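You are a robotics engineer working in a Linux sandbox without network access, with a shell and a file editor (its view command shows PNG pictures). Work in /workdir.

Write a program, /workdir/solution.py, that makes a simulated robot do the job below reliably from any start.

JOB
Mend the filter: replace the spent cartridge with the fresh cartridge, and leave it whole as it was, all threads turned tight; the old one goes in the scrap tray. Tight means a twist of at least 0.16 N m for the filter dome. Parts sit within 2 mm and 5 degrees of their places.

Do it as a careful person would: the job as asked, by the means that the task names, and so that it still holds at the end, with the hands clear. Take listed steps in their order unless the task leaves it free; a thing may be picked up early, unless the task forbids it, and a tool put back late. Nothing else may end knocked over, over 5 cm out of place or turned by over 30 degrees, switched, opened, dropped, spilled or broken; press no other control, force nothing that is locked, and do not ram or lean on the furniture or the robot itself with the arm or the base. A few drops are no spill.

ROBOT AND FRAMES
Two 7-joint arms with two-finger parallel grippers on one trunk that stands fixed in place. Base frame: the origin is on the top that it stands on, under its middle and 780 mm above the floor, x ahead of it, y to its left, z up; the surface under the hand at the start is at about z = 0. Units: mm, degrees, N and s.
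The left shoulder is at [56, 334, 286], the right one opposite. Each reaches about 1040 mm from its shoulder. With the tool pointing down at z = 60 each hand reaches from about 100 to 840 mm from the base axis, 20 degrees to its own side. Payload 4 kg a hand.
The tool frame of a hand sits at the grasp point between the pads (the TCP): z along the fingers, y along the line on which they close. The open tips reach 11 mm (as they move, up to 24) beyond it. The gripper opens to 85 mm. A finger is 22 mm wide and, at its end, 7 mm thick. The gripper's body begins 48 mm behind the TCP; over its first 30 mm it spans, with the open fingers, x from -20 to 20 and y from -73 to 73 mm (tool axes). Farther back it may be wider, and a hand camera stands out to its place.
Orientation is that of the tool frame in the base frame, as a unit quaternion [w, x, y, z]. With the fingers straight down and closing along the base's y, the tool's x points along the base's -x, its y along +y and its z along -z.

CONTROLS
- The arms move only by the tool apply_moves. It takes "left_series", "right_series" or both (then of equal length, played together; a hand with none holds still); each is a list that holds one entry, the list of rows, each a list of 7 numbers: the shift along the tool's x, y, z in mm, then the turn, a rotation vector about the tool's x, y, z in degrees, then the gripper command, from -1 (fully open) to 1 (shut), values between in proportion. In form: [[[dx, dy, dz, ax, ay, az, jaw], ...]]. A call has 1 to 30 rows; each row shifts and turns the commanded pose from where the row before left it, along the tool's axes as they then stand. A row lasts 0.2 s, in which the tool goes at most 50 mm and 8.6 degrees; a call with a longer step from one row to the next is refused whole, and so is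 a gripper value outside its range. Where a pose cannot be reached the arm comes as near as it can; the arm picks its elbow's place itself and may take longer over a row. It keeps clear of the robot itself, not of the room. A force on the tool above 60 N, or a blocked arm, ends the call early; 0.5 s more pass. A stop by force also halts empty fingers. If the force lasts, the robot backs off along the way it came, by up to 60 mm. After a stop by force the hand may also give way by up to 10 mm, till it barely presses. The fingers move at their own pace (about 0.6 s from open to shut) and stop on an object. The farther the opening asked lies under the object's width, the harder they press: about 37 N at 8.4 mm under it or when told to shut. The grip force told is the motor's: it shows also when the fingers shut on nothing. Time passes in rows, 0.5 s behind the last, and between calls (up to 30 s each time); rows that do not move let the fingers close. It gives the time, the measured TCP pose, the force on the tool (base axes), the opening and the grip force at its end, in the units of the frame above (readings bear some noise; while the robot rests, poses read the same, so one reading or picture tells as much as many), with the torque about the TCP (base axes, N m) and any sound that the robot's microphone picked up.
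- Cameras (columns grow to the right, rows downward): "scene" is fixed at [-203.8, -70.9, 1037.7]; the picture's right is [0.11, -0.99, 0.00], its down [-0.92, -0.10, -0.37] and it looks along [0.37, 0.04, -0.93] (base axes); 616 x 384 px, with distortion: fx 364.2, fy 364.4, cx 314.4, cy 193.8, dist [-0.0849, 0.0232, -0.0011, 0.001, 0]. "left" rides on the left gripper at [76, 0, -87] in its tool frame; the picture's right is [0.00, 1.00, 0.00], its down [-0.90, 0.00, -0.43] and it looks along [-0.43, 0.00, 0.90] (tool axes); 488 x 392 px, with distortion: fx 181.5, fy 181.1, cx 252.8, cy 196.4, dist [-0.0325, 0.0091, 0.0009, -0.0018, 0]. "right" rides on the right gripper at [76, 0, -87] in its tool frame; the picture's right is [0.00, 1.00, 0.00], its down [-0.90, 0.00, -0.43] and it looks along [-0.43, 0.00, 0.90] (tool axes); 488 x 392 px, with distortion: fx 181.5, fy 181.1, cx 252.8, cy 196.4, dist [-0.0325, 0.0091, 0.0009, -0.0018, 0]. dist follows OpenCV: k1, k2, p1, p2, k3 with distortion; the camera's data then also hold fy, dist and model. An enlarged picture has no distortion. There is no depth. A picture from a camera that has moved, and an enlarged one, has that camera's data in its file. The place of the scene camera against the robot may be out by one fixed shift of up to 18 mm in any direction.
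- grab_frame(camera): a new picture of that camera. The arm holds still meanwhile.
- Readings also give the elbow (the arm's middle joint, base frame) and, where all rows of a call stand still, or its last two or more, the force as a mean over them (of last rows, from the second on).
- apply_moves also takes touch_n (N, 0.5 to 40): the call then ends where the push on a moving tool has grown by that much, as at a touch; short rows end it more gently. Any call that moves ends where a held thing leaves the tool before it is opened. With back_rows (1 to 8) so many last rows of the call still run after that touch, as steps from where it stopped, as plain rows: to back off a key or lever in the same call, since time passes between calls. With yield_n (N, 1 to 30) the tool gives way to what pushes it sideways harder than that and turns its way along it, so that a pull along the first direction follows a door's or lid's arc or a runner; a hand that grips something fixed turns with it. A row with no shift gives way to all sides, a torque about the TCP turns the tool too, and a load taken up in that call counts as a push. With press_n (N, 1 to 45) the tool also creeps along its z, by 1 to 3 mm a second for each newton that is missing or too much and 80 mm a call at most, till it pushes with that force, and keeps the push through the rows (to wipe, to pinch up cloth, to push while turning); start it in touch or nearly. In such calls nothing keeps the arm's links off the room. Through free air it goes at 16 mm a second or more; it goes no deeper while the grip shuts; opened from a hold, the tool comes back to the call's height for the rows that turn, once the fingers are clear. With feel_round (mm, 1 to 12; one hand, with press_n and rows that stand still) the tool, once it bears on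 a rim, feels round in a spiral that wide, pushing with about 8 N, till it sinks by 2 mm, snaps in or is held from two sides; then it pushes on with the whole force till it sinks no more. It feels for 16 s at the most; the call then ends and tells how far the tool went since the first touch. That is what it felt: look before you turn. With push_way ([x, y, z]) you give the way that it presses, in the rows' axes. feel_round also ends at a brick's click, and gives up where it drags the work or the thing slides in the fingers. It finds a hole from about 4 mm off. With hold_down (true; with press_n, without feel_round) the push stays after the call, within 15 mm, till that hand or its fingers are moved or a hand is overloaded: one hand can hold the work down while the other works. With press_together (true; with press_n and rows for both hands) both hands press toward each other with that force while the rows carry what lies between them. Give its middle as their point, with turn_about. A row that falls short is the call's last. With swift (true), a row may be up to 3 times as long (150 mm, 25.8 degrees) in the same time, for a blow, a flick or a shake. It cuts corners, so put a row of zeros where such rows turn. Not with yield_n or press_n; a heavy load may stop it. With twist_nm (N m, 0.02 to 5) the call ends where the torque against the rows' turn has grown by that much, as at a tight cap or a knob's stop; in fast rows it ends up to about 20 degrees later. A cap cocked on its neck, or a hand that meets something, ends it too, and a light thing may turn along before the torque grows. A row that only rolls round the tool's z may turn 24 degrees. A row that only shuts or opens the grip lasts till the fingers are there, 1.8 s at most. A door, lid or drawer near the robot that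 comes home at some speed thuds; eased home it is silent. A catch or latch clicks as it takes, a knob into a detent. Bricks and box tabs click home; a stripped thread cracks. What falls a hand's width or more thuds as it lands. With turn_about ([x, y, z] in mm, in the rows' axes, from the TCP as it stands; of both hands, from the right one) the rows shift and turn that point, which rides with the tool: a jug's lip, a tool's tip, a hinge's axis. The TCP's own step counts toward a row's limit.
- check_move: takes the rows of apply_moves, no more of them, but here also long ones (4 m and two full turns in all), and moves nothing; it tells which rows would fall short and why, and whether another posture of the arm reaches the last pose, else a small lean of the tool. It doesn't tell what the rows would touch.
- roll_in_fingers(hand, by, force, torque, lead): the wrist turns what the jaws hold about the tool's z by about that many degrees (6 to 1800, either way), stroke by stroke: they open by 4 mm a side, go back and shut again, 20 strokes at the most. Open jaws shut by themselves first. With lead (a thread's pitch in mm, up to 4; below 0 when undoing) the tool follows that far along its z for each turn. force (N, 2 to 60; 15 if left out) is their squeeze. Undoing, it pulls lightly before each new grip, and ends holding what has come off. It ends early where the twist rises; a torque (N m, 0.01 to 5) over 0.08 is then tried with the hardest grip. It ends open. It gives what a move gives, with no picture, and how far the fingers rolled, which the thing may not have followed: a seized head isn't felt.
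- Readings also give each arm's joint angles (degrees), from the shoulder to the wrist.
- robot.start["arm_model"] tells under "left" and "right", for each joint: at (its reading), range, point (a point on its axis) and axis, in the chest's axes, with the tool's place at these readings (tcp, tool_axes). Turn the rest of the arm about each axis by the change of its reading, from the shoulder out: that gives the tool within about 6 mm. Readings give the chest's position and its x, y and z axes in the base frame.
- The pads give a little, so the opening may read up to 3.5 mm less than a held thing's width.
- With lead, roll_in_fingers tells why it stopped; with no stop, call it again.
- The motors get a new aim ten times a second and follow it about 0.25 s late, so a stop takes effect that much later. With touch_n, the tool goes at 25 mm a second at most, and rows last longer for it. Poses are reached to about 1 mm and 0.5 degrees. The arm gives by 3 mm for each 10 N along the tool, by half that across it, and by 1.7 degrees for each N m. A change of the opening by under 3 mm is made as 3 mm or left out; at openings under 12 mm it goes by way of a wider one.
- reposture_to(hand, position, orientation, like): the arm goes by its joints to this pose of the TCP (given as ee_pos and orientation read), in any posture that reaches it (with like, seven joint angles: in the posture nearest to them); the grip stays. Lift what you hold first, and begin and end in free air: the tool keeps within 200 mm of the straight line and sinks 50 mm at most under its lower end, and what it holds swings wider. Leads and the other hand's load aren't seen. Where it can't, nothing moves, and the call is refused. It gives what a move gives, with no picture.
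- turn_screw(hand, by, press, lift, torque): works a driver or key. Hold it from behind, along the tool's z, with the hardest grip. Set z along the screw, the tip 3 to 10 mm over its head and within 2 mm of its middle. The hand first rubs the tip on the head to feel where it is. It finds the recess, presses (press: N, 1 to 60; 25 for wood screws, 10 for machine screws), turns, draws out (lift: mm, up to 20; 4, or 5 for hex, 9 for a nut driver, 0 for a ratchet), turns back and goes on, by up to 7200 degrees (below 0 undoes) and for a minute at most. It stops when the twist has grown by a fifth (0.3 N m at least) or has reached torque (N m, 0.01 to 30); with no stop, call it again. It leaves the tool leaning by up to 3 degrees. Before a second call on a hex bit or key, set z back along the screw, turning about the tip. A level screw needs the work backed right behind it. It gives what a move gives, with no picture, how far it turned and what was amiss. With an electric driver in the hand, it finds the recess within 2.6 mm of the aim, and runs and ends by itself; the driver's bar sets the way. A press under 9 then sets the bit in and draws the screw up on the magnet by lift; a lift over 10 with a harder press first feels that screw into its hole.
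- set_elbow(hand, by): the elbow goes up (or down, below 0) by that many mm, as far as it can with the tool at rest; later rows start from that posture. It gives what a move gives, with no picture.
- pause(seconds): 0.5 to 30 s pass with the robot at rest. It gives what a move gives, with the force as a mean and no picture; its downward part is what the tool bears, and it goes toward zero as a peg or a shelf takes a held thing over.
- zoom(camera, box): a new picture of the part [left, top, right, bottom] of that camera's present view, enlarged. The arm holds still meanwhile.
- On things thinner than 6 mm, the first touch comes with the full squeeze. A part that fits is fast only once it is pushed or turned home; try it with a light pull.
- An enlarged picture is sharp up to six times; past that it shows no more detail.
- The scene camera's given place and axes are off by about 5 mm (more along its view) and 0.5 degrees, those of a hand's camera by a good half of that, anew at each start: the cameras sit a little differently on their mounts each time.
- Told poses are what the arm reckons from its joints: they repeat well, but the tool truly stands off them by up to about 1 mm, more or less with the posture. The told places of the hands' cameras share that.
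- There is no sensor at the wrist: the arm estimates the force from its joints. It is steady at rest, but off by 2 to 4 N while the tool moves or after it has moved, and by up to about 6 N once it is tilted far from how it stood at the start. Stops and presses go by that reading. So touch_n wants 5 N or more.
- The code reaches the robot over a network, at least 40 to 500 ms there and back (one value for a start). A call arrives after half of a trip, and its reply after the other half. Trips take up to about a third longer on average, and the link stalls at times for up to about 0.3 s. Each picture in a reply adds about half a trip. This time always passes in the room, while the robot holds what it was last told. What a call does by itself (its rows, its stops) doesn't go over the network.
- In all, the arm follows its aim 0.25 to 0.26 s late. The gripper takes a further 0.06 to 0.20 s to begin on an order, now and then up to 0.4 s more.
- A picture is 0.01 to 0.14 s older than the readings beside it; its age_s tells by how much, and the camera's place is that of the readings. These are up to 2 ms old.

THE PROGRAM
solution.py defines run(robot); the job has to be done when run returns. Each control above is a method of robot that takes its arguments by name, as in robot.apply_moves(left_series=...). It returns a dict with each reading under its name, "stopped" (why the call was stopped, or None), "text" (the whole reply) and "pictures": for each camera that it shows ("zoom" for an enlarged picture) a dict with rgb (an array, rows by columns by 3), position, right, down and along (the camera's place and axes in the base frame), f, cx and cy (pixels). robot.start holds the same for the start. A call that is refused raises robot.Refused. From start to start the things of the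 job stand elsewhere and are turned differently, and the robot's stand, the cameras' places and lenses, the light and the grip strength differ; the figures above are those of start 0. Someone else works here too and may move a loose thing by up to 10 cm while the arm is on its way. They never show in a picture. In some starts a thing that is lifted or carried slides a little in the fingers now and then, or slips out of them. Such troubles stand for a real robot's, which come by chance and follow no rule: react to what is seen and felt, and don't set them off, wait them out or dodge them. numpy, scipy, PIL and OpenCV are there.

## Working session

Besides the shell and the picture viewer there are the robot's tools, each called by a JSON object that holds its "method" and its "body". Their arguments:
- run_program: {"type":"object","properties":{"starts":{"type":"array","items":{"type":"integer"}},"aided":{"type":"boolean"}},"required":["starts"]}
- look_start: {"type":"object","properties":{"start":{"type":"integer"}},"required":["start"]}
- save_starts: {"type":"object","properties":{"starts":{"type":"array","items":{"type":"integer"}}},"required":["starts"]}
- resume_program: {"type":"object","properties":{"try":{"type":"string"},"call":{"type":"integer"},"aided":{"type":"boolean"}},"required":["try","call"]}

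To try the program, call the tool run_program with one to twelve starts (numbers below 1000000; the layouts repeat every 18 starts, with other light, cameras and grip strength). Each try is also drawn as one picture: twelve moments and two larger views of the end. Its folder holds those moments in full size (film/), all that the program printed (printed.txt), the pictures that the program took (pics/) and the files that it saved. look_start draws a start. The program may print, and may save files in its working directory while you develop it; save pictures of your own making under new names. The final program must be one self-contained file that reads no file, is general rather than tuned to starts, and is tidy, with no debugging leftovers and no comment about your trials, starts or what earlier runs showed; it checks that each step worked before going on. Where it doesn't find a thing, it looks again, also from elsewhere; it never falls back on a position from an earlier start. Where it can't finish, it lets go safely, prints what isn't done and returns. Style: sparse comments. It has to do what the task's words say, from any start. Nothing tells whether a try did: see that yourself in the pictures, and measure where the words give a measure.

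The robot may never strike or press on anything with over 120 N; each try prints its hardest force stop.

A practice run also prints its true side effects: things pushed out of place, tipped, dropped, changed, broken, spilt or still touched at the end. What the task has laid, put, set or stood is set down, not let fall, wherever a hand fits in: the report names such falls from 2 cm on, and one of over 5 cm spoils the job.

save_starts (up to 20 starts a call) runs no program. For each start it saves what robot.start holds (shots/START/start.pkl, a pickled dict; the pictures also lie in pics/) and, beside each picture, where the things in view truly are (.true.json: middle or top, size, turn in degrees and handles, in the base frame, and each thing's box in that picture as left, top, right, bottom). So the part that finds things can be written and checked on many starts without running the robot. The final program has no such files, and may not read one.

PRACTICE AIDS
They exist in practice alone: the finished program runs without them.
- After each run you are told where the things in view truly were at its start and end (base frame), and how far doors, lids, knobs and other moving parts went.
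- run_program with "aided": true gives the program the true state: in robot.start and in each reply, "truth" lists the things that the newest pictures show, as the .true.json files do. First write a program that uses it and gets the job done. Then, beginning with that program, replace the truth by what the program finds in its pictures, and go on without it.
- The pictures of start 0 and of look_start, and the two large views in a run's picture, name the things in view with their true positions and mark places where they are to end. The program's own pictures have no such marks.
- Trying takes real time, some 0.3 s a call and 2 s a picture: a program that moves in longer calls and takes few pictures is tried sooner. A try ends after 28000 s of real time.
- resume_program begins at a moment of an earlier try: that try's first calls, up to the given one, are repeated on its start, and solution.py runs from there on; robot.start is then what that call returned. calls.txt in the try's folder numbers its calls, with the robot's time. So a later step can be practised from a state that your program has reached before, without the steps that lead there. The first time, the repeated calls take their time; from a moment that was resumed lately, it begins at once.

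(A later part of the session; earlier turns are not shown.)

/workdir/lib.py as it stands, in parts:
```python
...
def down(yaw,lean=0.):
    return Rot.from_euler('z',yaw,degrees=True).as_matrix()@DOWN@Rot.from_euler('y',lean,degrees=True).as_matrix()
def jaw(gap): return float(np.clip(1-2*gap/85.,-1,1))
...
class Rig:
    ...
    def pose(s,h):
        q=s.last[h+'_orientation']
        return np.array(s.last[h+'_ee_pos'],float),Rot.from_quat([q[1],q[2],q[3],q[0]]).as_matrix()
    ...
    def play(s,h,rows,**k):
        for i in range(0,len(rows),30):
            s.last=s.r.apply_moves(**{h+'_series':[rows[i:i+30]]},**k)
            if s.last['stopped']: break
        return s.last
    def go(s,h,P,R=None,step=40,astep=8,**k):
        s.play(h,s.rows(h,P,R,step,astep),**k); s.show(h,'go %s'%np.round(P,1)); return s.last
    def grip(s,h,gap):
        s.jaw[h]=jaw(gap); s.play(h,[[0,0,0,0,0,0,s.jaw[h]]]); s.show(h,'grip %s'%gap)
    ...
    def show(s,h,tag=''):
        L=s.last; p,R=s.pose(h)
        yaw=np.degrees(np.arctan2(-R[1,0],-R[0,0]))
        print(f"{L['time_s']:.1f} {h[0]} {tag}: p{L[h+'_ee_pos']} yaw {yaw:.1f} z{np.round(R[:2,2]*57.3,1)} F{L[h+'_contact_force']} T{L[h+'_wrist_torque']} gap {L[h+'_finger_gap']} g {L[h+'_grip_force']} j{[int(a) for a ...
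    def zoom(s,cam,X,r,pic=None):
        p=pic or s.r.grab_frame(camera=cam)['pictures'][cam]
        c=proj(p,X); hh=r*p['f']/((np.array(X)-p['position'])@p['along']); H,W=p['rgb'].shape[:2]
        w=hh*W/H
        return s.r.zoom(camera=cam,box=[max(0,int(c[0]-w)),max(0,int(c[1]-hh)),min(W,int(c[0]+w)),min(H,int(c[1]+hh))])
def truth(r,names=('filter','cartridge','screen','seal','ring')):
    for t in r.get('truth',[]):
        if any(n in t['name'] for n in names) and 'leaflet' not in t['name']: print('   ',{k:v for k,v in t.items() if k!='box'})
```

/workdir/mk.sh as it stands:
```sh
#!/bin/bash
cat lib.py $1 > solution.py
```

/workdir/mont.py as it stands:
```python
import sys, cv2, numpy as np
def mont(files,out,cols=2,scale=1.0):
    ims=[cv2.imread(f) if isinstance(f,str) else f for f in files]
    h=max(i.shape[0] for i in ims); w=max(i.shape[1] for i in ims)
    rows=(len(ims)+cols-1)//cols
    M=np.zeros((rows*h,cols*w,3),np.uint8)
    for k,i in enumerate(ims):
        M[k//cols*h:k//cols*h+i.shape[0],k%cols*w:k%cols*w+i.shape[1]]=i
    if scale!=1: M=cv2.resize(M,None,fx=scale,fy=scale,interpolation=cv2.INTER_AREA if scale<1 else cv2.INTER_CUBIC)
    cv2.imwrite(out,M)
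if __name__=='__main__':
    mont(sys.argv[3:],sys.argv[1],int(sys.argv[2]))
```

View /workdir/pics/m1.png

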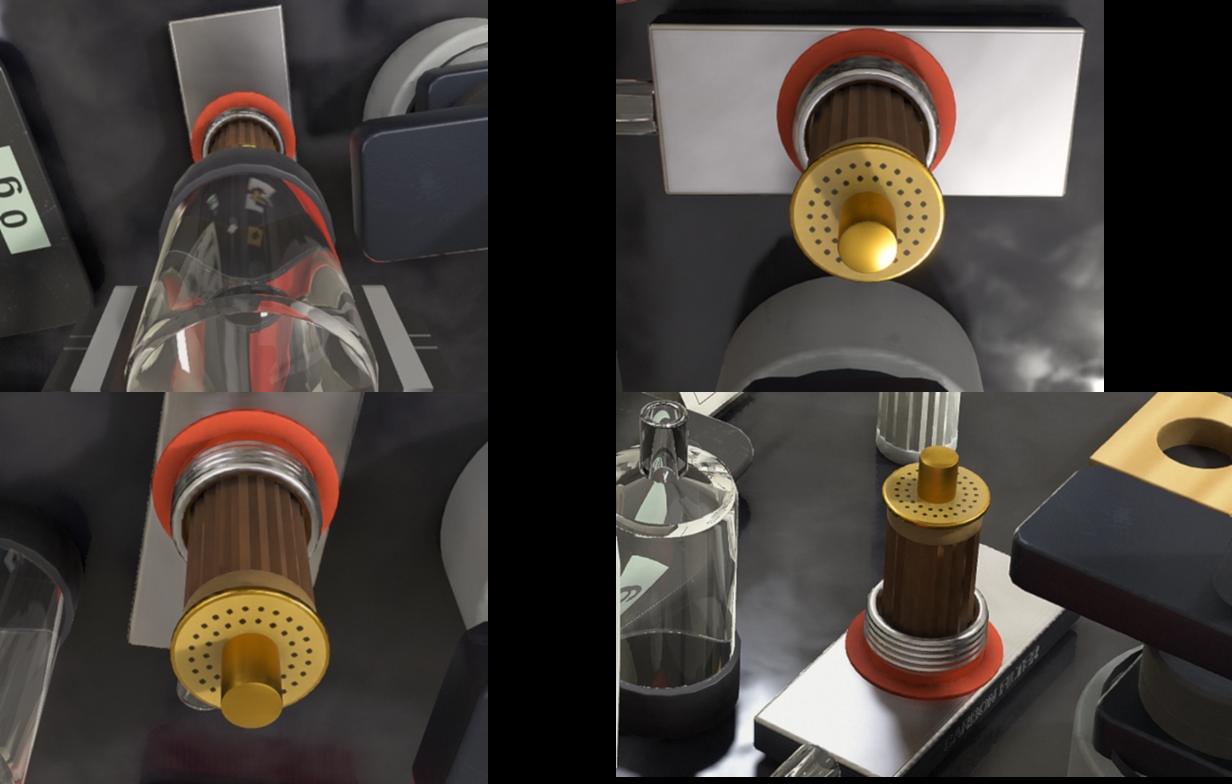

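```bash
cd /workdir; cat > e5.py <<'E'
N=['screen','spent','base']
def run(robot):
    g=Rig(robot); h='right'; g.jaw[h]=jaw(75)
    D=down(-179)
    g.go(h,[117,-5,150],D)
    g.grip(h,28)
    g.go(h,[117,-5,113],D,step=10)
    g.grip(h,0)
    z=g.zoom(h,[117,-5,86],35)
    g.go(h,[117,-5,150],D,step=10)
    z=g.zoom(h,[117,-5,100],50); truth(z,N)
    z=g.zoom('scene',[117,-5,110],45)
    g.go(h,[190,-30,150],D)
    g.go(h,[190,-30,45],D)
    g.go(h,[190,-30,30],D,step=3,touch_n=5)
    g.grip(h,28)
    g.go(h,[190,-30,150],D)
    g.go(h,[117,-5,150],D)
    g.grip(h,55)
    z=g.zoom(h,[117,-5,70],40); truth(z,N)
    g.go(h,[117,-5,80],D,step=10)
    g.grip(h,0)
    g.go(h,[117,-5,90],D,step=2)
    g.go(h,[117,-5,130],D,step=10)
    z=g.zoom(h,[117,-5,80],60); truth(z,N)
    g.go(h,[117,-5,170],D)
    g.go(h,[87,200,170],D)
    g.go(h,[87,200,75],D)
    g.go(h,[87,200,55],D,step=3,touch_n=5)
    g.grip(h,55)
    g.go(h,[87,200,170],D)
    g.go(h,[170,-5,170],D)
    g.go(h,[80,-5,170],D)
    z=g.zoom(h,[117,-5,30],35); truth(z,N)
    z=g.zoom('scene',[140,-5,30],65)
E
./mk.sh e5.py; tail -1 runs/007_start14/calls.txt
```

```text
39 129.3 s zoom
```

{"method": "resume_program", "body": {"try": "007_start14", "call": 39, "aided": true}}

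```text
start 14: the program ran to its end; ended at 185 s after 38 calls; force stops 0; side effects: none; picture: runs/008_start14/film.png
truly, at the start (base frame, mm): fresh cartridge middle [197.0, -129.0, 31.0], turned -110.0 degrees; filter dome middle [117.0, -5.0, 79.0], turned -90.0 degrees; filter scrap top [87.0, 200.0, 4.0], turned -90.0 degrees; measuring jug middle [560.0, 220.0, 73.0], turned 78.0 degrees; filter leaflet middle [357.0, -245.0, 115.0], turned -90.0 degrees; rinsing bowl middle [320.0, 220.0, 40.0], turned -90.0 degrees; cleaner plug middle [648.0, -350.0, 150.0], turned -90.0 degrees; funnel middle [555.0, 10.0, 63.0], turned -65.0 degrees; kitchen scale middle [335.0, 15.0, 9.0], turned -86.0 degrees; kitchen scale tare button middle [253.0, -46.0, 19.0], slid to -0.0 (shut 0.0, open 2.0); cleaner lid middle [498.0, -500.0, 124.0], turned to -0.0 degrees (shut 0.0, open 95.0); cleaner cord middle [616.0, -377.0, 36.0]
truly, at the end (base frame, mm): fresh cartridge middle [197.0, -129.0, 31.0], turned -110.0 degrees; brass screen middle [191.0, -31.0, 12.0], turned -90.0 degrees; filter dome middle [190.0, 50.0, 59.0], turned 132.0 degrees; spent cartridge middle [87.0, 200.0, 35.0], turned -89.0 degrees; filter scrap top [87.0, 200.0, 4.0], turned -90.0 degrees; filter base middle [117.0, 6.0, 19.0], turned -90.0 degrees; kitchen scale tare button middle [253.0, -46.0, 19.0], slid to -0.0 (shut 0.0, open 2.0); cartridge stand middle [97.0, -175.0, 9.0], turned -90.0 degrees; scrap tray middle [87.0, 200.0, 14.0], turned -90.0 degrees; measuring jug middle [560.0, 220.0, 73.0], turned 78.0 degrees; kitchen scale middle [335.0, 15.0, 9.0], turned -86.0 degrees; rinsing bowl middle [320.0, 220.0, 40.0], turned -90.0 degrees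; filter leaflet middle [357.0, -245.0, 115.0], turned -90.0 degrees; funnel middle [555.0, 10.0, 63.0], turned -65.0 degrees
truly, parts that move: kitchen scale tare button slides from 0 (shut) to 2 (open) mm: -0 at the start, -0 to -0 on the way, -0 at the end; cleaner lid turns from 0 (shut) to 95 (open) degrees: -0 at the start, -0 to -0 on the way, -0 at the end
 -0.14, -0.03] gap 31.6 g 27.0 j[69, 25, -13, 125, 10, 31, -89]  
165.3 r go [117  -5 130]: p[116.8, -4.8, 130.1] yaw -179.0 z[ 0.1 -0.1] F[0.6, 0.7, -0.7] T[-0.07, -0.06, -0.07] gap 31.6 g 26.8 j[68, 19, -15, 122, 8, 39, -87]  
    {'name': 'brass screen', 'centre': [191.0, -31.0, 12.0], 'size': [36.0, 36.0, 24.0], 'yaw': -90.0, 'tilt': 0, 'foot_top_z': [0.0, 24.0]}
    {'name': 'spent cartridge', 'centre': [117.0, -5.0, 102.0], 'size': [32.0, 32.0, 62.0], 'yaw': -90.0, 'tilt': 1, 'foot_top_z': [71.0, 134.0]}
    {'name': 'filter base', 'centre': [117.0, 6.0, 19.0], 'size': [152.0, 56.0, 38.0], 'yaw': -90.0, 'tilt': 0, 'foot_top_z': [0.0, 38.0]}
167.9 r go [117  -5 170]: p[117.1, -5.6, 170.2] yaw -179.1 z[-0.2  0.6] F[1.2, 1.0, -0.6] T[-0.03, 0.02, 0.01] gap 31.6 g 27.0 j[66, 14, -16, 119, 5, 46, -84]  
170.3 r go [ 87 200 170]: p[87.0, 199.4, 168.4] yaw -179.2 z[ 0.3 -0.5] F[0.7, -0.6, -0.6] T[0.15, 0.06, -0.08] gap 31.6 g 26.9 j[79, 37, -13, 79, 9, 63, -93]  
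172.0 r go [ 87 200  75]: p[86.9, 201.1, 74.6] yaw -178.9 z[0.1 0.2] F[1.5, -0.2, -0.4] T[-0.04, 0.14, 0.05] gap 31.6 g 26.8 j[79, 45, -13, 86, 12, 50, -95]  
174.3 r go [ 87 200  55]: p[86.7, 199.5, 62.7] yaw -178.9 z[0.1 0.2] F[0.8, 0.5, 0.7] T[0.04, 0.16, 0.11] gap 31.6 g 26.7 j[79, 45, -13, 87, 12, 48, -95] stopped in row 6 (right hand): the force on the tool changed by as much as was asked; the commanded pose now lies on the row's line, as far along as the tool got 
175.9 r grip 55: p[86.8, 199.5, 62.7] yaw -178.9 z[-0.   0.1] F[0.9, 0.5, 0.7] T[0.04, 0.14, 0.11] gap 55.2 g 0.0 j[79, 45, -13, 87, 12, 48, -95]  
177.6 r go [ 87 200 170]: p[87.7, 200.8, 170.5] yaw -179.2 z[0.1 0.1] F[-1.0, -0.4, 0.8] T[0.14, -0.27, -0.11] gap 55.2 g 0.1 j[78, 37, -14, 80, 9, 63, -93]  
180.0 r go [170  -5 170]: p[170.3, -6.0, 169.4] yaw -179.2 z[-0.3 -0.1] F[1.4, -0.2, -0.3] T[0.09, 0.19, 0.0] gap 55.2 g 0.1 j[58, 16, -15, 116, 5, 47, -75]  
181.6 r go [ 80  -5 170]: p[79.4, -4.5, 170.6] yaw -178.7 z[0.2 0. ] F[0.3, 0.4, -0.6] T[0.04, -0.02, -0.11] gap 55.2 g 0.1 j[71, 14, -18, 119, 6, 47, -92]  
    {'name': 'brass screen', 'centre': [191.0, -31.0, 12.0], 'size': [36.0, 36.0, 24.0], 'yaw': -90.0, 'tilt': 0, 'foot_top_z': [0.0, 24.0]}
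    {'name': 'spent cartridge', 'centre': [87.0, 200.0, 35.0], 'size': [32.0, 32.0, 62.0], 'yaw': -89.0, 'tilt': 0, 'foot_top_z': [4.0, 66.0]}
    {'name': 'filter base', 'centre': [117.0, 6.0, 19.0], 'size': [152.0, 56.0, 38.0], 'yaw': -90.0, 'tilt': 0, 'foot_top_z': [0.0, 38.0]}
```

```bash
cd /workdir; D=$(ls -d runs/* | tail -1); echo $D; python3 mont.py pics/m1.png 3 $D/pics/*zoom.png; head -20 $D/printed.txt | cut -c1-190
```

```text
runs/008_start14
132.7 r go [117  -5 150]: p[117.0, -4.9, 150.1] yaw -179.1 z[-0.3 -0.1] F[0.5, -1.5, -0.4] T[0.26, -0.12, -0.05] gap 75.6 g 0.1 j[65, 17, -17, 120, 6, 43, -86]  
134.5 r grip 28: p[117.0, -4.9, 150.0] yaw -179.2 z[-0.3 -0.1] F[0.6, -0.8, -0.9] T[0.17, -0.1, -0.06] gap 28.4 g 0.0 j[65, 17, -17, 120, 6, 43, -86]  
136.3 r go [117  -5 113]: p[117.2, -5.5, 112.3] yaw -179.2 z[0.1 0.1] F[-0.5, 0.8, -0.6] T[-0.11, -0.27, 0.08] gap 28.4 g 0.0 j[67, 21, -15, 123, 9, 35, -89]  
137.9 r grip 0: p[117.2, -5.4, 112.8] yaw -178.6 z[0.1 0.1] F[-0.3, 0.2, -0.2] T[-0.04, -0.23, 0.02] gap 12.8 g 26.9 j[67, 21, -15, 123, 9, 35, -88]  
141.2 r go [117  -5 150]: p[117.1, -4.4, 149.9] yaw -179.2 z[ 0.3 -0.2] F[-0.7, 0.1, -1.1] T[-0.05, -0.2, 0.1] gap 12.8 g 26.9 j[66, 17, -16, 120, 7, 43, -87]  
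    {'name': 'brass screen', 'centre': [117.0, -5.0, 127.0], 'size': [36.0, 36.0, 24.0], 'yaw': -91.0, 'tilt': 0, 'foot_top_z': [114.0, 139.0]}
    {'name': 'spent cartridge', 'centre': [117.0, -5.0, 53.0], 'size': [32.0, 32.0, 62.0], 'yaw': -90.0, 'tilt': 0, 'foot_top_z': [22.0, 84.0]}
    {'name': 'filter base', 'centre': [117.0, 6.0, 19.0], 'size': [152.0, 56.0, 38.0], 'yaw': -90.0, 'tilt': 0, 'foot_top_z': [0.0, 38.0]}
145.6 r go [190 -30 150]: p[189.6, -30.7, 149.6] yaw -179.0 z[-0.1  0.2] F[0.3, 0.5, -1.4] T[-0.12, 0.0, 0.04] gap 12.8 g 26.8 j[54, 16, -14, 121, 5, 42, -71]  
147.2 r go [190 -30  45]: p[189.7, -29.9, 45.1] yaw -179.0 z[-0.1  0.2] F[0.0, -0.2, -1.4] T[0.01, 0.0, -0.02] gap 12.8 g 27.1 j[59, 31, -8, 128, 12, 21, -77]  
149.3 r go [190 -30  30]: p[191.2, -29.8, 35.8] yaw -179.1 z[ 0.2 -0.2] F[-0.2, -0.7, -0.8] T[0.13, -0.07, 0.01] gap 12.8 g 26.9 j[60, 32, -7, 128, 12, 19, -78] stopped in row 6 (right hand)
150.9 r grip 28: p[191.2, -30.0, 35.8] yaw -179.1 z[ 0.2 -0.2] F[0.1, -1.1, -1.4] T[0.13, -0.08, 0.0] gap 27.6 g 0.1 j[60, 32, -7, 128, 12, 19, -78]  
152.5 r go [190 -30 150]: p[189.2, -29.6, 150.4] yaw -179.0 z[-0.1  0.3] F[-0.1, 0.8, -0.5] T[-0.19, 0.01, -0.08] gap 27.6 g 0.1 j[54, 16, -14, 121, 5, 42, -71]  
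153.9 r go [117  -5 150]: p[117.2, -4.5, 149.7] yaw -179.1 z[ 0.2 -0.2] F[1.0, 1.0, 0.9] T[-0.01, 0.15, -0.02] gap 27.6 g 0.0 j[67, 17, -15, 120, 7, 43, -86]  
155.3 r grip 55: p[117.3, -5.0, 149.4] yaw -179.1 z[ 0.1 -0.3] F[1.2, 1.4, -1.1] T[-0.13, 0.16, 0.03] gap 55.6 g 0.1 j[67, 17, -15, 120, 6, 43, -86]  
    {'name': 'brass screen', 'centre': [191.0, -31.0, 12.0], 'size': [36.0, 36.0, 24.0], 'yaw': -90.0, 'tilt': 0, 'foot_top_z': [0.0, 24.0]}
    {'name': 'spent cartridge', 'centre': [117.0, -5.0, 53.0], 'size': [32.0, 32.0, 62.0], 'yaw': -90.0, 'tilt': 0, 'foot_top_z': [22.0, 84.0]}
    {'name': 'filter base', 'centre': [117.0, 6.0, 19.0], 'size': [152.0, 56.0, 38.0], 'yaw': -90.0, 'tilt': 0, 'foot_top_z': [0.0, 38.0]}
159.2 r go [117  -5  80]: p[117.0, -5.4, 80.7] yaw -179.1 z[-0.3 -0. ] F[0.8, 0.8, -0.5] T[-0.05, 0.11, 0.08] gap 55.6 g 0.1 j[69, 26, -12, 125, 11, 29, -89]  
161.3 r grip 0: p[117.0, -5.4, 81.0] yaw -179.0 z[-0.3  0.1] F[0.8, 0.7, -0.8] T[-0.04, 0.12, 0.08] gap 31.6 g 26.9 j[69, 26, -12, 125, 11, 29, -89]  
```

View /workdir/pics/m1.png

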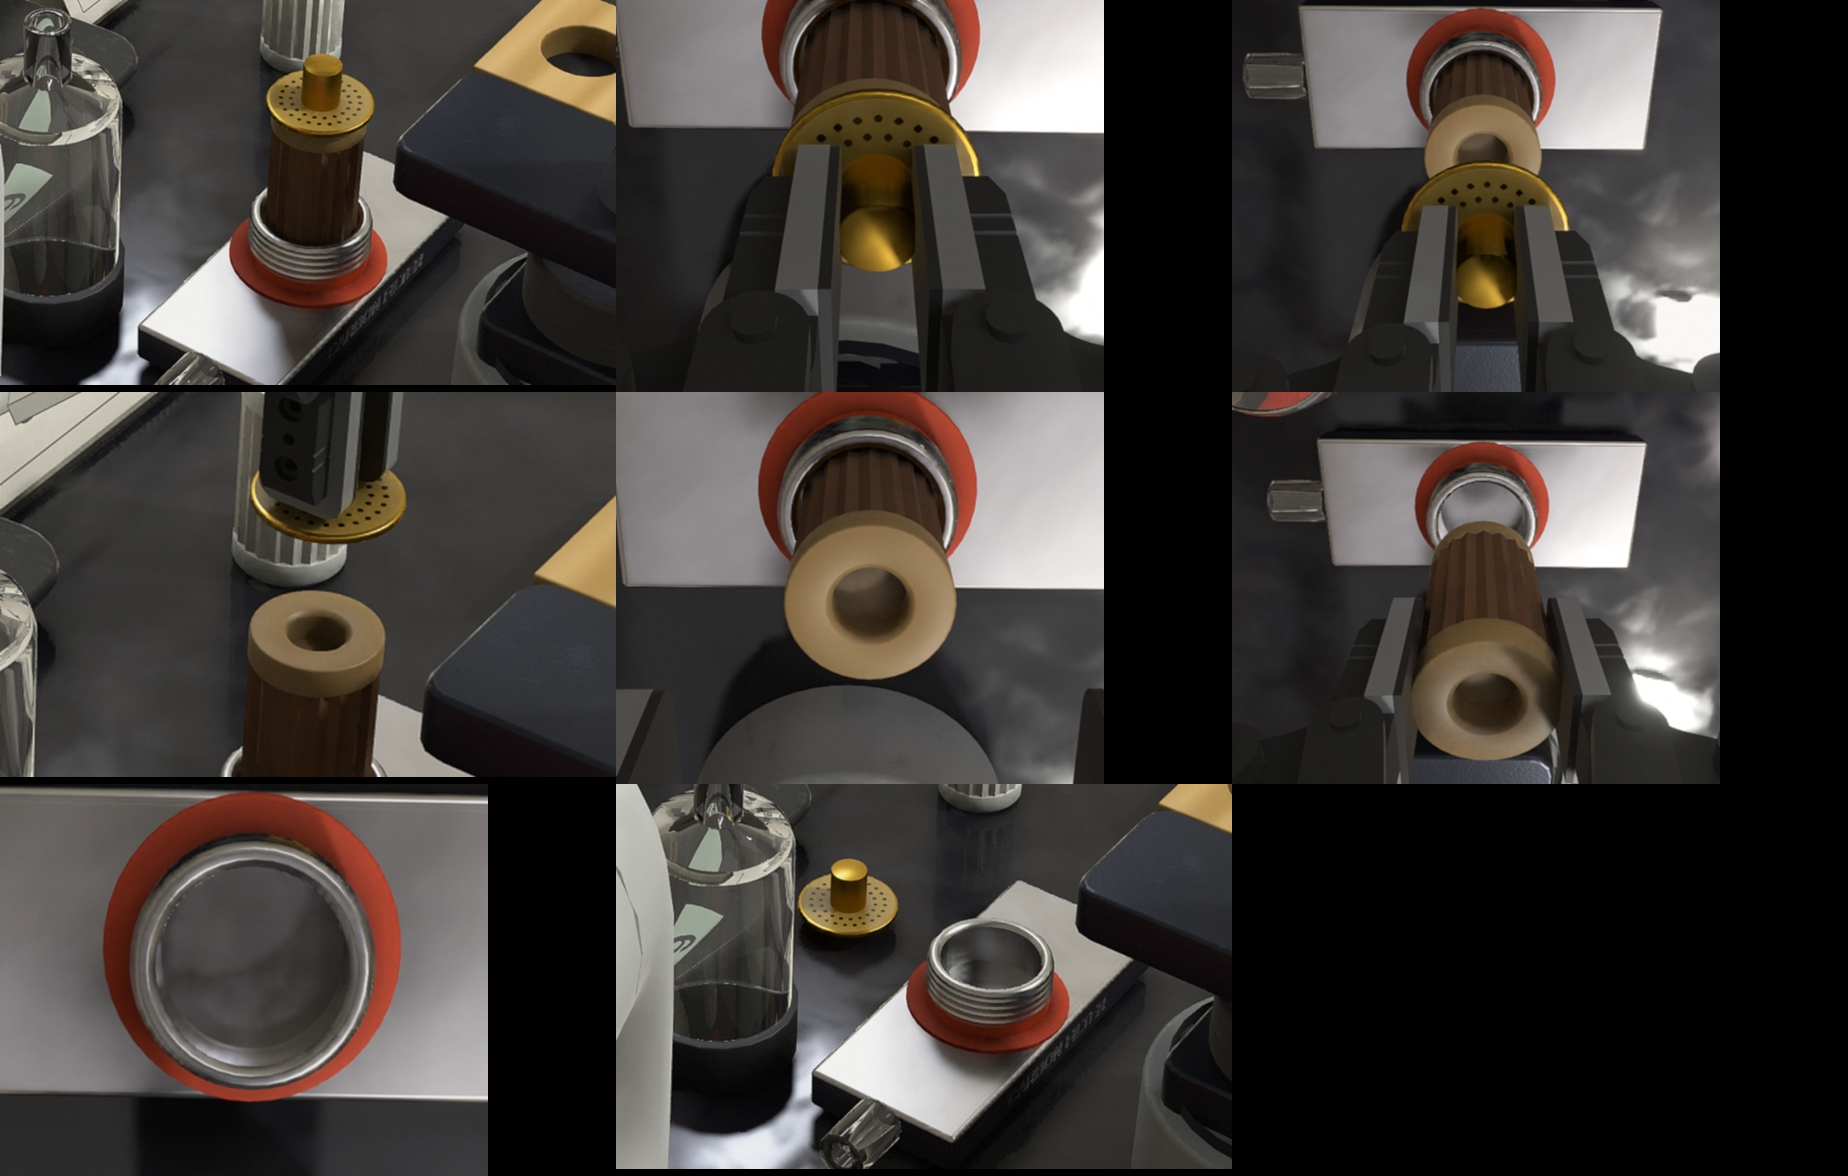

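```bash
cd /workdir; cat > e6.py <<'E'
N=['screen','fresh','base','dome']
def tr(r,names):
    print('   ',[(t['name'],t['centre'],t['yaw'],t['tilt']) for t in r['truth'] if any(n in t['name'] for n in names)])
def run(robot):
    g=Rig(robot); h='right'; g.jaw[h]=jaw(55)
    D=down(-179)
    g.go(h,[197,-129,130],D)
    g.go(h,[197,-129,58],D,step=15)
    g.grip(h,0)
    g.go(h,[197,-129,130],D)
    g.go(h,[117,-5,130],D)
    for k in range(3): g.go(h,[117,-5,103],D)
    g.go(h,[117,-5,72],D,step=4,touch_n=6)
    g.grip(h,55)
    g.go(h,[117,-5,150],D)
    tr(robot.grab_frame(camera=h),N)
    g.grip(h,28)
    g.go(h,[191,-31,150],D)
    g.go(h,[191,-31,36],D,step=15)
    g.grip(h,0)
    g.go(h,[191,-31,130],D)
    g.go(h,[117,-5,130],D)
    g.go(h,[117,-5,124],D)
    g.go(h,[117,-5,107],D,step=3,touch_n=6)
    g.grip(h,28)
    g.go(h,[117,-5,170],D)
    tr(robot.grab_frame(camera=h),N)
    g.grip(h,75)
    g.go(h,[190,50,170],D)
    g.go(h,[190,50,78],D,step=15)
    g.grip(h,0)
    g.go(h,[190,50,195],D)
    g.go(h,[117,-5,195],down(-100))
    g.go(h,[117,-5,125],down(-100),step=10)
    g.go(h,[117,-5,100],down(-100),step=3,touch_n=6)
    tr(robot.grab_frame(camera=h),N)
E
./mk.sh e6.py; tail -1 runs/008_start14/calls.txt
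```

```text
77 184.3 s zoom
```

{"method": "resume_program", "body": {"try": "008_start14", "call": 77, "aided": true}}

```text
start 14: the program ran to its end; ended at 240 s after 32 calls; force stops 0; side effects: filter dome is still touched; picture: runs/009_start14/film.png
truly, at the start (base frame, mm): fresh cartridge middle [197.0, -129.0, 31.0], turned -110.0 degrees; filter dome middle [117.0, -5.0, 79.0], turned -90.0 degrees; filter scrap top [87.0, 200.0, 4.0], turned -90.0 degrees; measuring jug middle [560.0, 220.0, 73.0], turned 78.0 degrees; filter leaflet middle [357.0, -245.0, 115.0], turned -90.0 degrees; rinsing bowl middle [320.0, 220.0, 40.0], turned -90.0 degrees; cleaner plug middle [648.0, -350.0, 150.0], turned -90.0 degrees; funnel middle [555.0, 10.0, 63.0], turned -65.0 degrees; kitchen scale middle [335.0, 15.0, 9.0], turned -86.0 degrees; kitchen scale tare button middle [253.0, -46.0, 19.0], slid to -0.0 (shut 0.0, open 2.0); cleaner lid middle [498.0, -500.0, 124.0], turned to -0.0 degrees (shut 0.0, open 95.0); cleaner cord middle [616.0, -377.0, 36.0]
truly, at the end (base frame, mm): fresh cartridge middle [116.0, -5.0, 53.0], turned -111.0 degrees; brass screen middle [117.0, -6.0, 89.0], turned -90.0 degrees; filter dome middle [117.0, -5.0, 85.0], turned -149.0 degrees; spent cartridge middle [87.0, 200.0, 35.0], turned -89.0 degrees; filter scrap top [87.0, 200.0, 4.0], turned -90.0 degrees; filter base middle [117.0, 6.0, 19.0], turned -90.0 degrees; kitchen scale tare button middle [253.0, -46.0, 19.0], slid to -0.0 (shut 0.0, open 2.0); cartridge stand middle [97.0, -175.0, 9.0], turned -90.0 degrees; scrap tray middle [87.0, 200.0, 14.0], turned -90.0 degrees; kitchen scale middle [335.0, 15.0, 9.0], turned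 -86.0 degrees; measuring jug middle [560.0, 220.0, 73.0], turned 78.0 degrees; rinsing bowl middle [320.0, 220.0, 40.0], turned -90.0 degrees; filter leaflet middle [357.0, -245.0, 115.0], turned -90.0 degrees; funnel middle [555.0, 10.0, 63.0], turned -65.0 degrees; tarry glass downstem middle [238.0, -404.0, 8.0], turned -97.0 degrees
truly, parts that move: kitchen scale tare button slides from 0 (shut) to 2 (open) mm: -0 at the start, -0 to -0 on the way, -0 at the end; cleaner lid turns from 0 (shut) to 95 (open) degrees: -0 at the start, -0 to -0 on the way, -0 at the end
1] gap 12.8 g 26.4 j[69, 19, -13, 123, 6, 37, -85]  
217.1 r go [117  -5 107]: p[117.4, -4.4, 113.6] yaw -179.1 z[ 0.  -0.1] F[1.2, -0.9, 0.8] T[0.24, 0.02, 0.04] gap 12.8 g 26.8 j[70, 21, -12, 123, 7, 35, -87] stopped in row 6 (right hand): the force on the tool changed by as much as was asked; the commanded pose now lies on the row's line, as far along as the tool got 
218.4 r grip 28: p[117.4, -4.5, 113.5] yaw -179.1 z[ 0.  -0.2] F[1.3, -0.7, -0.3] T[0.22, 0.06, 0.04] gap 27.6 g 0.0 j[70, 21, -12, 123, 7, 35, -87]  
219.8 r go [117  -5 170]: p[116.4, -5.4, 170.2] yaw -179.0 z[0.2 0.2] F[1.6, 0.6, -1.7] T[-0.17, 0.31, 0.03] gap 27.6 g 0.1 j[68, 14, -14, 119, 5, 46, -84]  
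    [('fresh cartridge', [116.0, -5.0, 53.0], -111.0, 0), ('brass screen', [117.0, -6.0, 89.0], -90.0, 0), ('filter dome', [190.0, 50.0, 59.0], 132.0, 0), ('filter base', [117.0, 6.0, 19.0], -90.0, 0)]
222.4 r grip 75: p[116.6, -5.3, 169.6] yaw -179.1 z[0.2 0. ] F[1.5, 0.9, -0.9] T[-0.21, 0.3, 0.02] gap 75.2 g 0.1 j[68, 14, -13, 119, 5, 46, -84]  
224.2 r go [190  50 170]: p[190.6, 49.7, 169.9] yaw -179.1 z[0.1 0. ] F[1.6, -0.9, -0.8] T[0.1, 0.17, 0.03] gap 75.2 g 0.0 j[62, 22, -11, 106, 5, 51, -75]  
226.6 r go [190  50  78]: p[188.6, 49.8, 77.6] yaw -179.1 z[0.1 0. ] F[0.4, -0.9, -1.0] T[0.1, 0.03, 0.0] gap 75.2 g 0.1 j[64, 32, -9, 113, 8, 35, -78]  
228.6 r grip 0: p[189.2, 50.1, 78.2] yaw -178.7 z[-0.1 -0.2] F[0.8, 0.3, -0.2] T[-0.03, 0.01, 0.01] gap 48.8 g 26.8 j[64, 32, -9, 112, 8, 36, -77]  
230.2 r go [190  50 195]: p[189.5, 48.9, 195.1] yaw -179.1 z[-0.   0.2] F[0.5, -0.3, -2.9] T[0.09, 0.04, -0.01] gap 48.8 g 26.7 j[62, 20, -11, 104, 4, 55, -74]  
233.2 r go [117  -5 195]: p[117.3, -5.3, 194.7] yaw -100.1 z[0. 0.] F[0.5, 0.1, -0.3] T[0.14, 0.03, 0.08] gap 48.8 g 26.6 j[53, 13, -31, 116, 9, 52, -9]  
235.7 r go [117  -5 125]: p[117.0, -4.8, 125.1] yaw -99.7 z[-0.1 -0.1] F[0.5, -0.6, -0.8] T[0.01, -0.06, -0.12] gap 48.8 g 26.7 j[58, 22, -27, 122, 15, 39, -16]  
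238.6 r go [117  -5 100]: p[116.5, -4.6, 104.7] yaw -100.2 z[ 0.3 -0.2] F[-0.1, 0.3, 1.9] T[-0.07, 0.06, -0.05] gap 48.8 g 26.3 j[60, 24, -25, 123, 18, 35, -19] stopped in row 9 (right hand): the force on the tool changed by as much as was asked; the commanded pose now lies on the row's line, as far along as the tool got 
    [('fresh cartridge', [116.0, -5.0, 53.0], -111.0, 0), ('brass screen', [117.0, -6.0, 89.0], -90.0, 0), ('filter dome', [117.0, -5.0, 85.0], -149.0, 0), ('filter base', [117.0, 6.0, 19.0], -90.0, 0)]
```

```bash
cd /workdir; D=$(ls -d runs/* | tail -1); echo $D; head -22 $D/printed.txt | cut -c1-130; tail -1 $D/calls.txt
```

```text
runs/009_start14
186.5 r go [ 197 -129  130]: p[197.0, -129.5, 130.1] yaw -179.1 z[-0.3  0.3] F[-0.2, 0.9, -0.6] T[-0.08, -0.08, -0.03] gap 55.2 g 
188.6 r go [ 197 -129   58]: p[196.7, -130.0, 57.9] yaw -179.1 z[ 0.  -0.3] F[-0.6, 0.7, 0.6] T[0.03, -0.13, -0.01] gap 55.2 g 0.0
190.2 r grip 0: p[197.3, -129.8, 57.7] yaw -179.1 z[ 0.1 -0.3] F[0.2, 0.3, -0.4] T[0.07, -0.05, 0.01] gap 29.2 g 26.8 j[51, 23, -5
191.7 r go [ 197 -129  130]: p[197.2, -128.5, 129.8] yaw -178.7 z[ 0.2 -0.2] F[0.1, -0.9, -1.3] T[0.13, -0.02, -0.04] gap 29.2 g 2
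193.7 r go [117  -5 130]: p[116.2, -4.2, 131.1] yaw -178.9 z[-0.   0.2] F[0.0, -0.5, -0.3] T[0.07, -0.02, 0.09] gap 29.2 g 26.7 j[
194.9 r go [117  -5 103]: p[117.8, -5.5, 102.7] yaw -179.3 z[-0.1  0.1] F[0.6, 0.2, -0.9] T[-0.06, 0.17, -0.01] gap 29.2 g 26.9 j[
196.1 r go [117  -5 103]: p[117.0, -4.5, 103.5] yaw -179.2 z[-0.1 -0. ] F[0.8, 0.1, -0.6] T[-0.05, 0.16, -0.01] gap 29.2 g 26.7 j[
197.3 r go [117  -5 103]: p[116.6, -5.8, 102.2] yaw -178.7 z[ 0.2 -0.3] F[0.1, 1.4, -1.2] T[-0.23, 0.06, 0.04] gap 29.2 g 27.1 j[6
199.9 r go [117  -5  72]: p[117.0, -4.9, 79.9] yaw -178.7 z[-0.1 -0. ] F[1.7, 0.1, -0.2] T[0.02, 0.07, -0.02] gap 29.2 g 26.6 j[70
201.3 r grip 55: p[117.0, -4.9, 79.8] yaw -178.7 z[-0.1 -0. ] F[1.2, -0.1, -0.6] T[0.01, 0.11, -0.03] gap 55.2 g 0.1 j[70, 26, -12
202.7 r go [117  -5 150]: p[116.8, -4.9, 150.7] yaw -179.2 z[-0.   0.2] F[1.7, -0.2, -0.8] T[0.05, 0.26, -0.14] gap 55.6 g 0.1 j[6
    [('fresh cartridge', [116.0, -5.0, 53.0], -110.0, 0), ('brass screen', [191.0, -31.0, 12.0], -90.0, 0), ('filter dome', [190.0
205.1 r grip 28: p[116.5, -5.2, 150.1] yaw -179.2 z[-0.1 -0. ] F[0.9, -0.5, -1.2] T[0.08, 0.16, -0.15] gap 28.4 g 0.1 j[67, 16, -1
206.6 r go [191 -31 150]: p[191.2, -31.9, 149.6] yaw -179.1 z[0.1 0.3] F[0.1, -0.6, 0.3] T[-0.01, 0.01, 0.0] gap 28.4 g 0.1 j[55, 
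209.2 r go [191 -31  36]: p[191.2, -30.6, 35.8] yaw -179.1 z[0.1 0.2] F[0.1, 0.2, -0.2] T[0.0, -0.04, 0.1] gap 28.4 g 0.1 j[60, 32
210.6 r grip 0: p[191.3, -30.4, 36.2] yaw -179.1 z[ 0.5 -0.3] F[0.5, 0.0, 1.6] T[0.12, 0.03, 0.11] gap 12.8 g 26.7 j[61, 32, -6, 1
212.2 r go [191 -31 130]: p[191.1, -31.3, 130.4] yaw -179.1 z[-0.1 -0.1] F[0.7, 0.6, -0.2] T[-0.1, 0.05, 0.02] gap 12.8 g 26.7 j[5
213.6 r go [117  -5 130]: p[117.2, -5.0, 130.1] yaw -178.6 z[-0.1  0.2] F[0.5, 0.3, 0.1] T[-0.12, -0.1, -0.03] gap 12.8 g 26.8 j[6
214.8 r go [117  -5 124]: p[117.1, -5.7, 124.5] yaw -179.1 z[-0.3  0.2] F[0.2, -1.2, 1.4] T[0.19, -0.07, -0.01] gap 12.8 g 26.4 j[
217.1 r go [117  -5 107]: p[117.4, -4.4, 113.6] yaw -179.1 z[ 0.  -0.1] F[1.2, -0.9, 0.8] T[0.24, 0.02, 0.04] gap 12.8 g 26.8 j[70
218.4 r grip 28: p[117.4, -4.5, 113.5] yaw -179.1 z[ 0.  -0.2] F[1.3, -0.7, -0.3] T[0.22, 0.06, 0.04] gap 27.6 g 0.0 j[70, 21, -12
219.8 r go [117  -5 170]: p[116.4, -5.4, 170.2] yaw -179.0 z[0.2 0.2] F[1.6, 0.6, -1.7] T[-0.17, 0.31, 0.03] gap 27.6 g 0.1 j[68, 
109 239.1 s grab_frame
```

```bash
cd /workdir; cat > e7.py <<'E'
N=['base','dome']
def tr(r,names):
    print('   ',[(t['name'],t['centre'],t['yaw'],t['tilt']) for t in r['truth'] if any(n in t['name'] for n in names)])
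def run(robot):
    g=Rig(robot); h='right'
    for k in range(5):
        n=16 if k==0 else 20
        g.play(h,[[0,0,0,0,0,0,1]]*3,press_n=8); g.show(h,'press')
        g.play(h,[[0,0,0,0,0,10,1]]*n,press_n=8,twist_nm=0.18); g.show(h,'turn')
        tr(robot.grab_frame(camera=h),N)
        if g.last['stopped']: break
        g.grip(h,60)
        g.play(h,[[0,0,0,0,0,-20,g.jaw[h]]]*10)
        g.grip(h,0)
    for k in range(8):
        g.play(h,[[0,0,0,0,0,1,1]]*2+[[0,0,0,0,0,0,1]]*3,press_n=15); g.show(h,'turn')
        if abs(g.last['right_wrist_torque'][2])>0.45: break
    tr(robot.grab_frame(camera=h),N)
E
./mk.sh e7.py
```

```text
(no output)
```

{"method": "resume_program", "body": {"try": "009_start14", "call": 109, "aided": true}}

```text
start 14: the program ran to its end; ended at 260 s after 12 calls; force stops 0; side effects: filter dome is still touched; picture: runs/010_start14/film.png
truly, at the start (base frame, mm): fresh cartridge middle [197.0, -129.0, 31.0], turned -110.0 degrees; filter dome middle [117.0, -5.0, 79.0], turned -90.0 degrees; filter scrap top [87.0, 200.0, 4.0], turned -90.0 degrees; measuring jug middle [560.0, 220.0, 73.0], turned 78.0 degrees; filter leaflet middle [357.0, -245.0, 115.0], turned -90.0 degrees; rinsing bowl middle [320.0, 220.0, 40.0], turned -90.0 degrees; cleaner plug middle [648.0, -350.0, 150.0], turned -90.0 degrees; funnel middle [555.0, 10.0, 63.0], turned -65.0 degrees; kitchen scale middle [335.0, 15.0, 9.0], turned -86.0 degrees; kitchen scale tare button middle [253.0, -46.0, 19.0], slid to -0.0 (shut 0.0, open 2.0); cleaner lid middle [498.0, -500.0, 124.0], turned to -0.0 degrees (shut 0.0, open 95.0); cleaner cord middle [616.0, -377.0, 36.0]
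truly, at the end (base frame, mm): filter dome middle [117.0, -5.0, 85.0], turned 180.0 degrees; spent cartridge middle [87.0, 200.0, 35.0], turned -89.0 degrees; filter scrap top [87.0, 200.0, 4.0], turned -90.0 degrees; filter base middle [117.0, 6.0, 19.0], turned -90.0 degrees; kitchen scale tare button middle [253.0, -46.0, 19.0], slid to -0.0 (shut 0.0, open 2.0); cartridge stand middle [97.0, -175.0, 9.0], turned -90.0 degrees; scrap tray middle [87.0, 200.0, 14.0], turned -90.0 degrees; kitchen scale middle [335.0, 15.0, 9.0], turned -86.0 degrees; measuring jug middle [560.0, 220.0, 73.0], turned 78.0 degrees; rinsing bowl middle [320.0, 220.0, 40.0], turned -90.0 degrees; filter leaflet middle [357.0, -245.0, 115.0], turned -90.0 degrees; funnel middle [555.0, 10.0, 63.0], turned -65.0 degrees; tarry glass downstem middle [238.0, -404.0, 8.0], turned -97.0 degrees
truly, parts that move: kitchen scale tare button slides from 0 (shut) to 2 (open) mm: -0 at the start, -0 to -0 on the way, -0 at the end; cleaner lid turns from 0 (shut) to 95 (open) degrees: -0 at the start, -0 to -0 on the way, -0 at the end
240.9 r press: p[116.8, -4.9, 104.6] yaw -100.1 z[0.1 0.1] F[-2.4, -1.5, 6.3] T[-0.17, -0.02, -0.09] gap 48.8 g 26.9 j[60, 24, -25, 124, 18, 35, -19]  
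242.7 r turn: p[116.5, -4.8, 104.5] yaw -117.5 z[0.2 0.1] F[-0.8, -0.8, -0.7] T[0.13, 0.02, 0.02] gap 48.8 g 26.9 j[64, 23, -20, 124, 14, 34, -33] stopped in row 3 (right hand): the torque grew by the amount asked; the commanded pose is now the measured one 
    [('filter dome', [117.0, -5.0, 85.0], -166.0, 0), ('filter base', [117.0, 6.0, 19.0], -90.0, 0)]
245.4 r turn: p[116.5, -4.7, 104.3] yaw -119.3 z[0.4 0.1] F[-0.4, -4.0, 14.9] T[-0.01, 0.13, 0.01] gap 48.8 g 26.4 j[64, 23, -20, 124, 14, 34, -34]  
247.4 r turn: p[116.5, -4.7, 104.2] yaw -121.3 z[0.5 0.1] F[1.0, -3.9, 13.6] T[0.03, 0.24, 0.02] gap 48.8 g 27.1 j[65, 23, -19, 124, 14, 34, -36]  
249.4 r turn: p[116.5, -4.7, 104.2] yaw -123.4 z[0.5 0.1] F[-0.1, -3.6, 14.4] T[0.09, 0.22, 0.02] gap 48.8 g 26.5 j[65, 23, -18, 124, 13, 34, -38]  
251.4 r turn: p[116.5, -4.7, 104.2] yaw -125.0 z[0.4 0.1] F[0.3, -2.9, 13.3] T[-0.04, 0.24, -0.04] gap 48.8 g 26.3 j[66, 23, -18, 124, 13, 34, -39]  
253.4 r turn: p[116.5, -4.6, 104.1] yaw -127.3 z[0.5 0.1] F[-0.7, -2.6, 15.1] T[-0.27, 0.03, -0.07] gap 48.8 g 26.5 j[66, 23, -17, 124, 13, 34, -41]  
255.4 r turn: p[116.4, -4.6, 104.1] yaw -129.3 z[0.5 0.1] F[0.5, -2.9, 12.5] T[-0.07, 0.12, -0.03] gap 48.8 g 26.1 j[67, 23, -17, 124, 12, 34, -42]  
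257.4 r turn: p[116.4, -4.6, 104.1] yaw -131.1 z[0.5 0.1] F[-1.1, -4.8, 13.1] T[0.14, -0.02, 0.01] gap 48.8 g 25.8 j[67, 23, -16, 124, 12, 34, -44]  
259.4 r turn: p[116.4, -4.5, 104.0] yaw -133.2 z[0.5 0.1] F[-0.5, -4.2, 14.2] T[-0.08, 0.04, 0.0] gap 48.8 g 26.3 j[68, 23, -15, 124, 12, 33, -45]  
    [('filter dome', [117.0, -5.0, 85.0], 180.0, 0), ('filter base', [117.0, 6.0, 19.0], -90.0, 0)]
```

```bash
cd /workdir; D=$(ls -d runs/* | tail -1); echo $D; cat $D/printed.txt | cut -c1-200 | grep -v grip; tail -1 $D/calls.txt
```

```text
runs/010_start14
240.9 r press: p[116.8, -4.9, 104.6] yaw -100.1 z[0.1 0.1] F[-2.4, -1.5, 6.3] T[-0.17, -0.02, -0.09] gap 48.8 g 26.9 j[60, 24, -25, 124, 18, 35, -19]  
242.7 r turn: p[116.5, -4.8, 104.5] yaw -117.5 z[0.2 0.1] F[-0.8, -0.8, -0.7] T[0.13, 0.02, 0.02] gap 48.8 g 26.9 j[64, 23, -20, 124, 14, 34, -33] stopped in row 3 (right hand): the torque grew by the
    [('filter dome', [117.0, -5.0, 85.0], -166.0, 0), ('filter base', [117.0, 6.0, 19.0], -90.0, 0)]
245.4 r turn: p[116.5, -4.7, 104.3] yaw -119.3 z[0.4 0.1] F[-0.4, -4.0, 14.9] T[-0.01, 0.13, 0.01] gap 48.8 g 26.4 j[64, 23, -20, 124, 14, 34, -34]  
247.4 r turn: p[116.5, -4.7, 104.2] yaw -121.3 z[0.5 0.1] F[1.0, -3.9, 13.6] T[0.03, 0.24, 0.02] gap 48.8 g 27.1 j[65, 23, -19, 124, 14, 34, -36]  
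249.4 r turn: p[116.5, -4.7, 104.2] yaw -123.4 z[0.5 0.1] F[-0.1, -3.6, 14.4] T[0.09, 0.22, 0.02] gap 48.8 g 26.5 j[65, 23, -18, 124, 13, 34, -38]  
251.4 r turn: p[116.5, -4.7, 104.2] yaw -125.0 z[0.4 0.1] F[0.3, -2.9, 13.3] T[-0.04, 0.24, -0.04] gap 48.8 g 26.3 j[66, 23, -18, 124, 13, 34, -39]  
253.4 r turn: p[116.5, -4.6, 104.1] yaw -127.3 z[0.5 0.1] F[-0.7, -2.6, 15.1] T[-0.27, 0.03, -0.07] gap 48.8 g 26.5 j[66, 23, -17, 124, 13, 34, -41]  
255.4 r turn: p[116.4, -4.6, 104.1] yaw -129.3 z[0.5 0.1] F[0.5, -2.9, 12.5] T[-0.07, 0.12, -0.03] gap 48.8 g 26.1 j[67, 23, -17, 124, 12, 34, -42]  
257.4 r turn: p[116.4, -4.6, 104.1] yaw -131.1 z[0.5 0.1] F[-1.1, -4.8, 13.1] T[0.14, -0.02, 0.01] gap 48.8 g 25.8 j[67, 23, -16, 124, 12, 34, -44]  
259.4 r turn: p[116.4, -4.5, 104.0] yaw -133.2 z[0.5 0.1] F[-0.5, -4.2, 14.2] T[-0.08, 0.04, 0.0] gap 48.8 g 26.3 j[68, 23, -15, 124, 12, 33, -45]  
    [('filter dome', [117.0, -5.0, 85.0], 180.0, 0), ('filter base', [117.0, 6.0, 19.0], -90.0, 0)]
121 259.9 s grab_frame
```

```bash
cd /workdir; cat > e7.py <<'E'
N=['base','dome']
def tr(r,names):
    print('   ',[(t['name'],t['centre'][2],t['yaw'],t['tilt']) for t in r['truth'] if any(n in t['name'] for n in names)])
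def brief(g,h,tag):
    L=g.last;p,R=g.pose(h); print(tag,p,round(np.degrees(np.arctan2(-R[1,0],-R[0,0])),1),L[h+'_contact_force'],L[h+'_wrist_torque'][2],(L['stopped'] or '')[:20],L.get('sound',''))
def run(robot):
    g=Rig(robot); h='right'
    for k in range(6):
        g.grip(h,60)
        p,R=g.pose(h); yaw=np.degrees(np.arctan2(-R[1,0],-R[0,0])); yaw-=360*(yaw>-50)
        n=10; g.play(h,[[0,0,0,0,0,(yaw+70)/n,g.jaw[h]]]*n)
        g.grip(h,0)
        g.play(h,[[0,0,0,0,0,0,1]]*3,press_n=8); brief(g,h,'press')
        for j in range(3):
            g.play(h,[[0,0,0,0,0,6,1]]*10+[[0,0,0,0,0,0,1]]*2,press_n=8,twist_nm=0.3); brief(g,h,'turn')
            if g.last['stopped']: break
        tr(robot.grab_frame(camera=h),N)
        if g.last['stopped']: break
    for k in range(8):
        g.play(h,[[0,0,0,0,0,1,1]]*2+[[0,0,0,0,0,0,1]]*3,press_n=15); brief(g,h,'fin')
        if abs(g.last['right_wrist_torque'][2])>0.6: break
    tr(robot.grab_frame(camera=h),N)
E
./mk.sh e7.py
```

```text
(no output)
```

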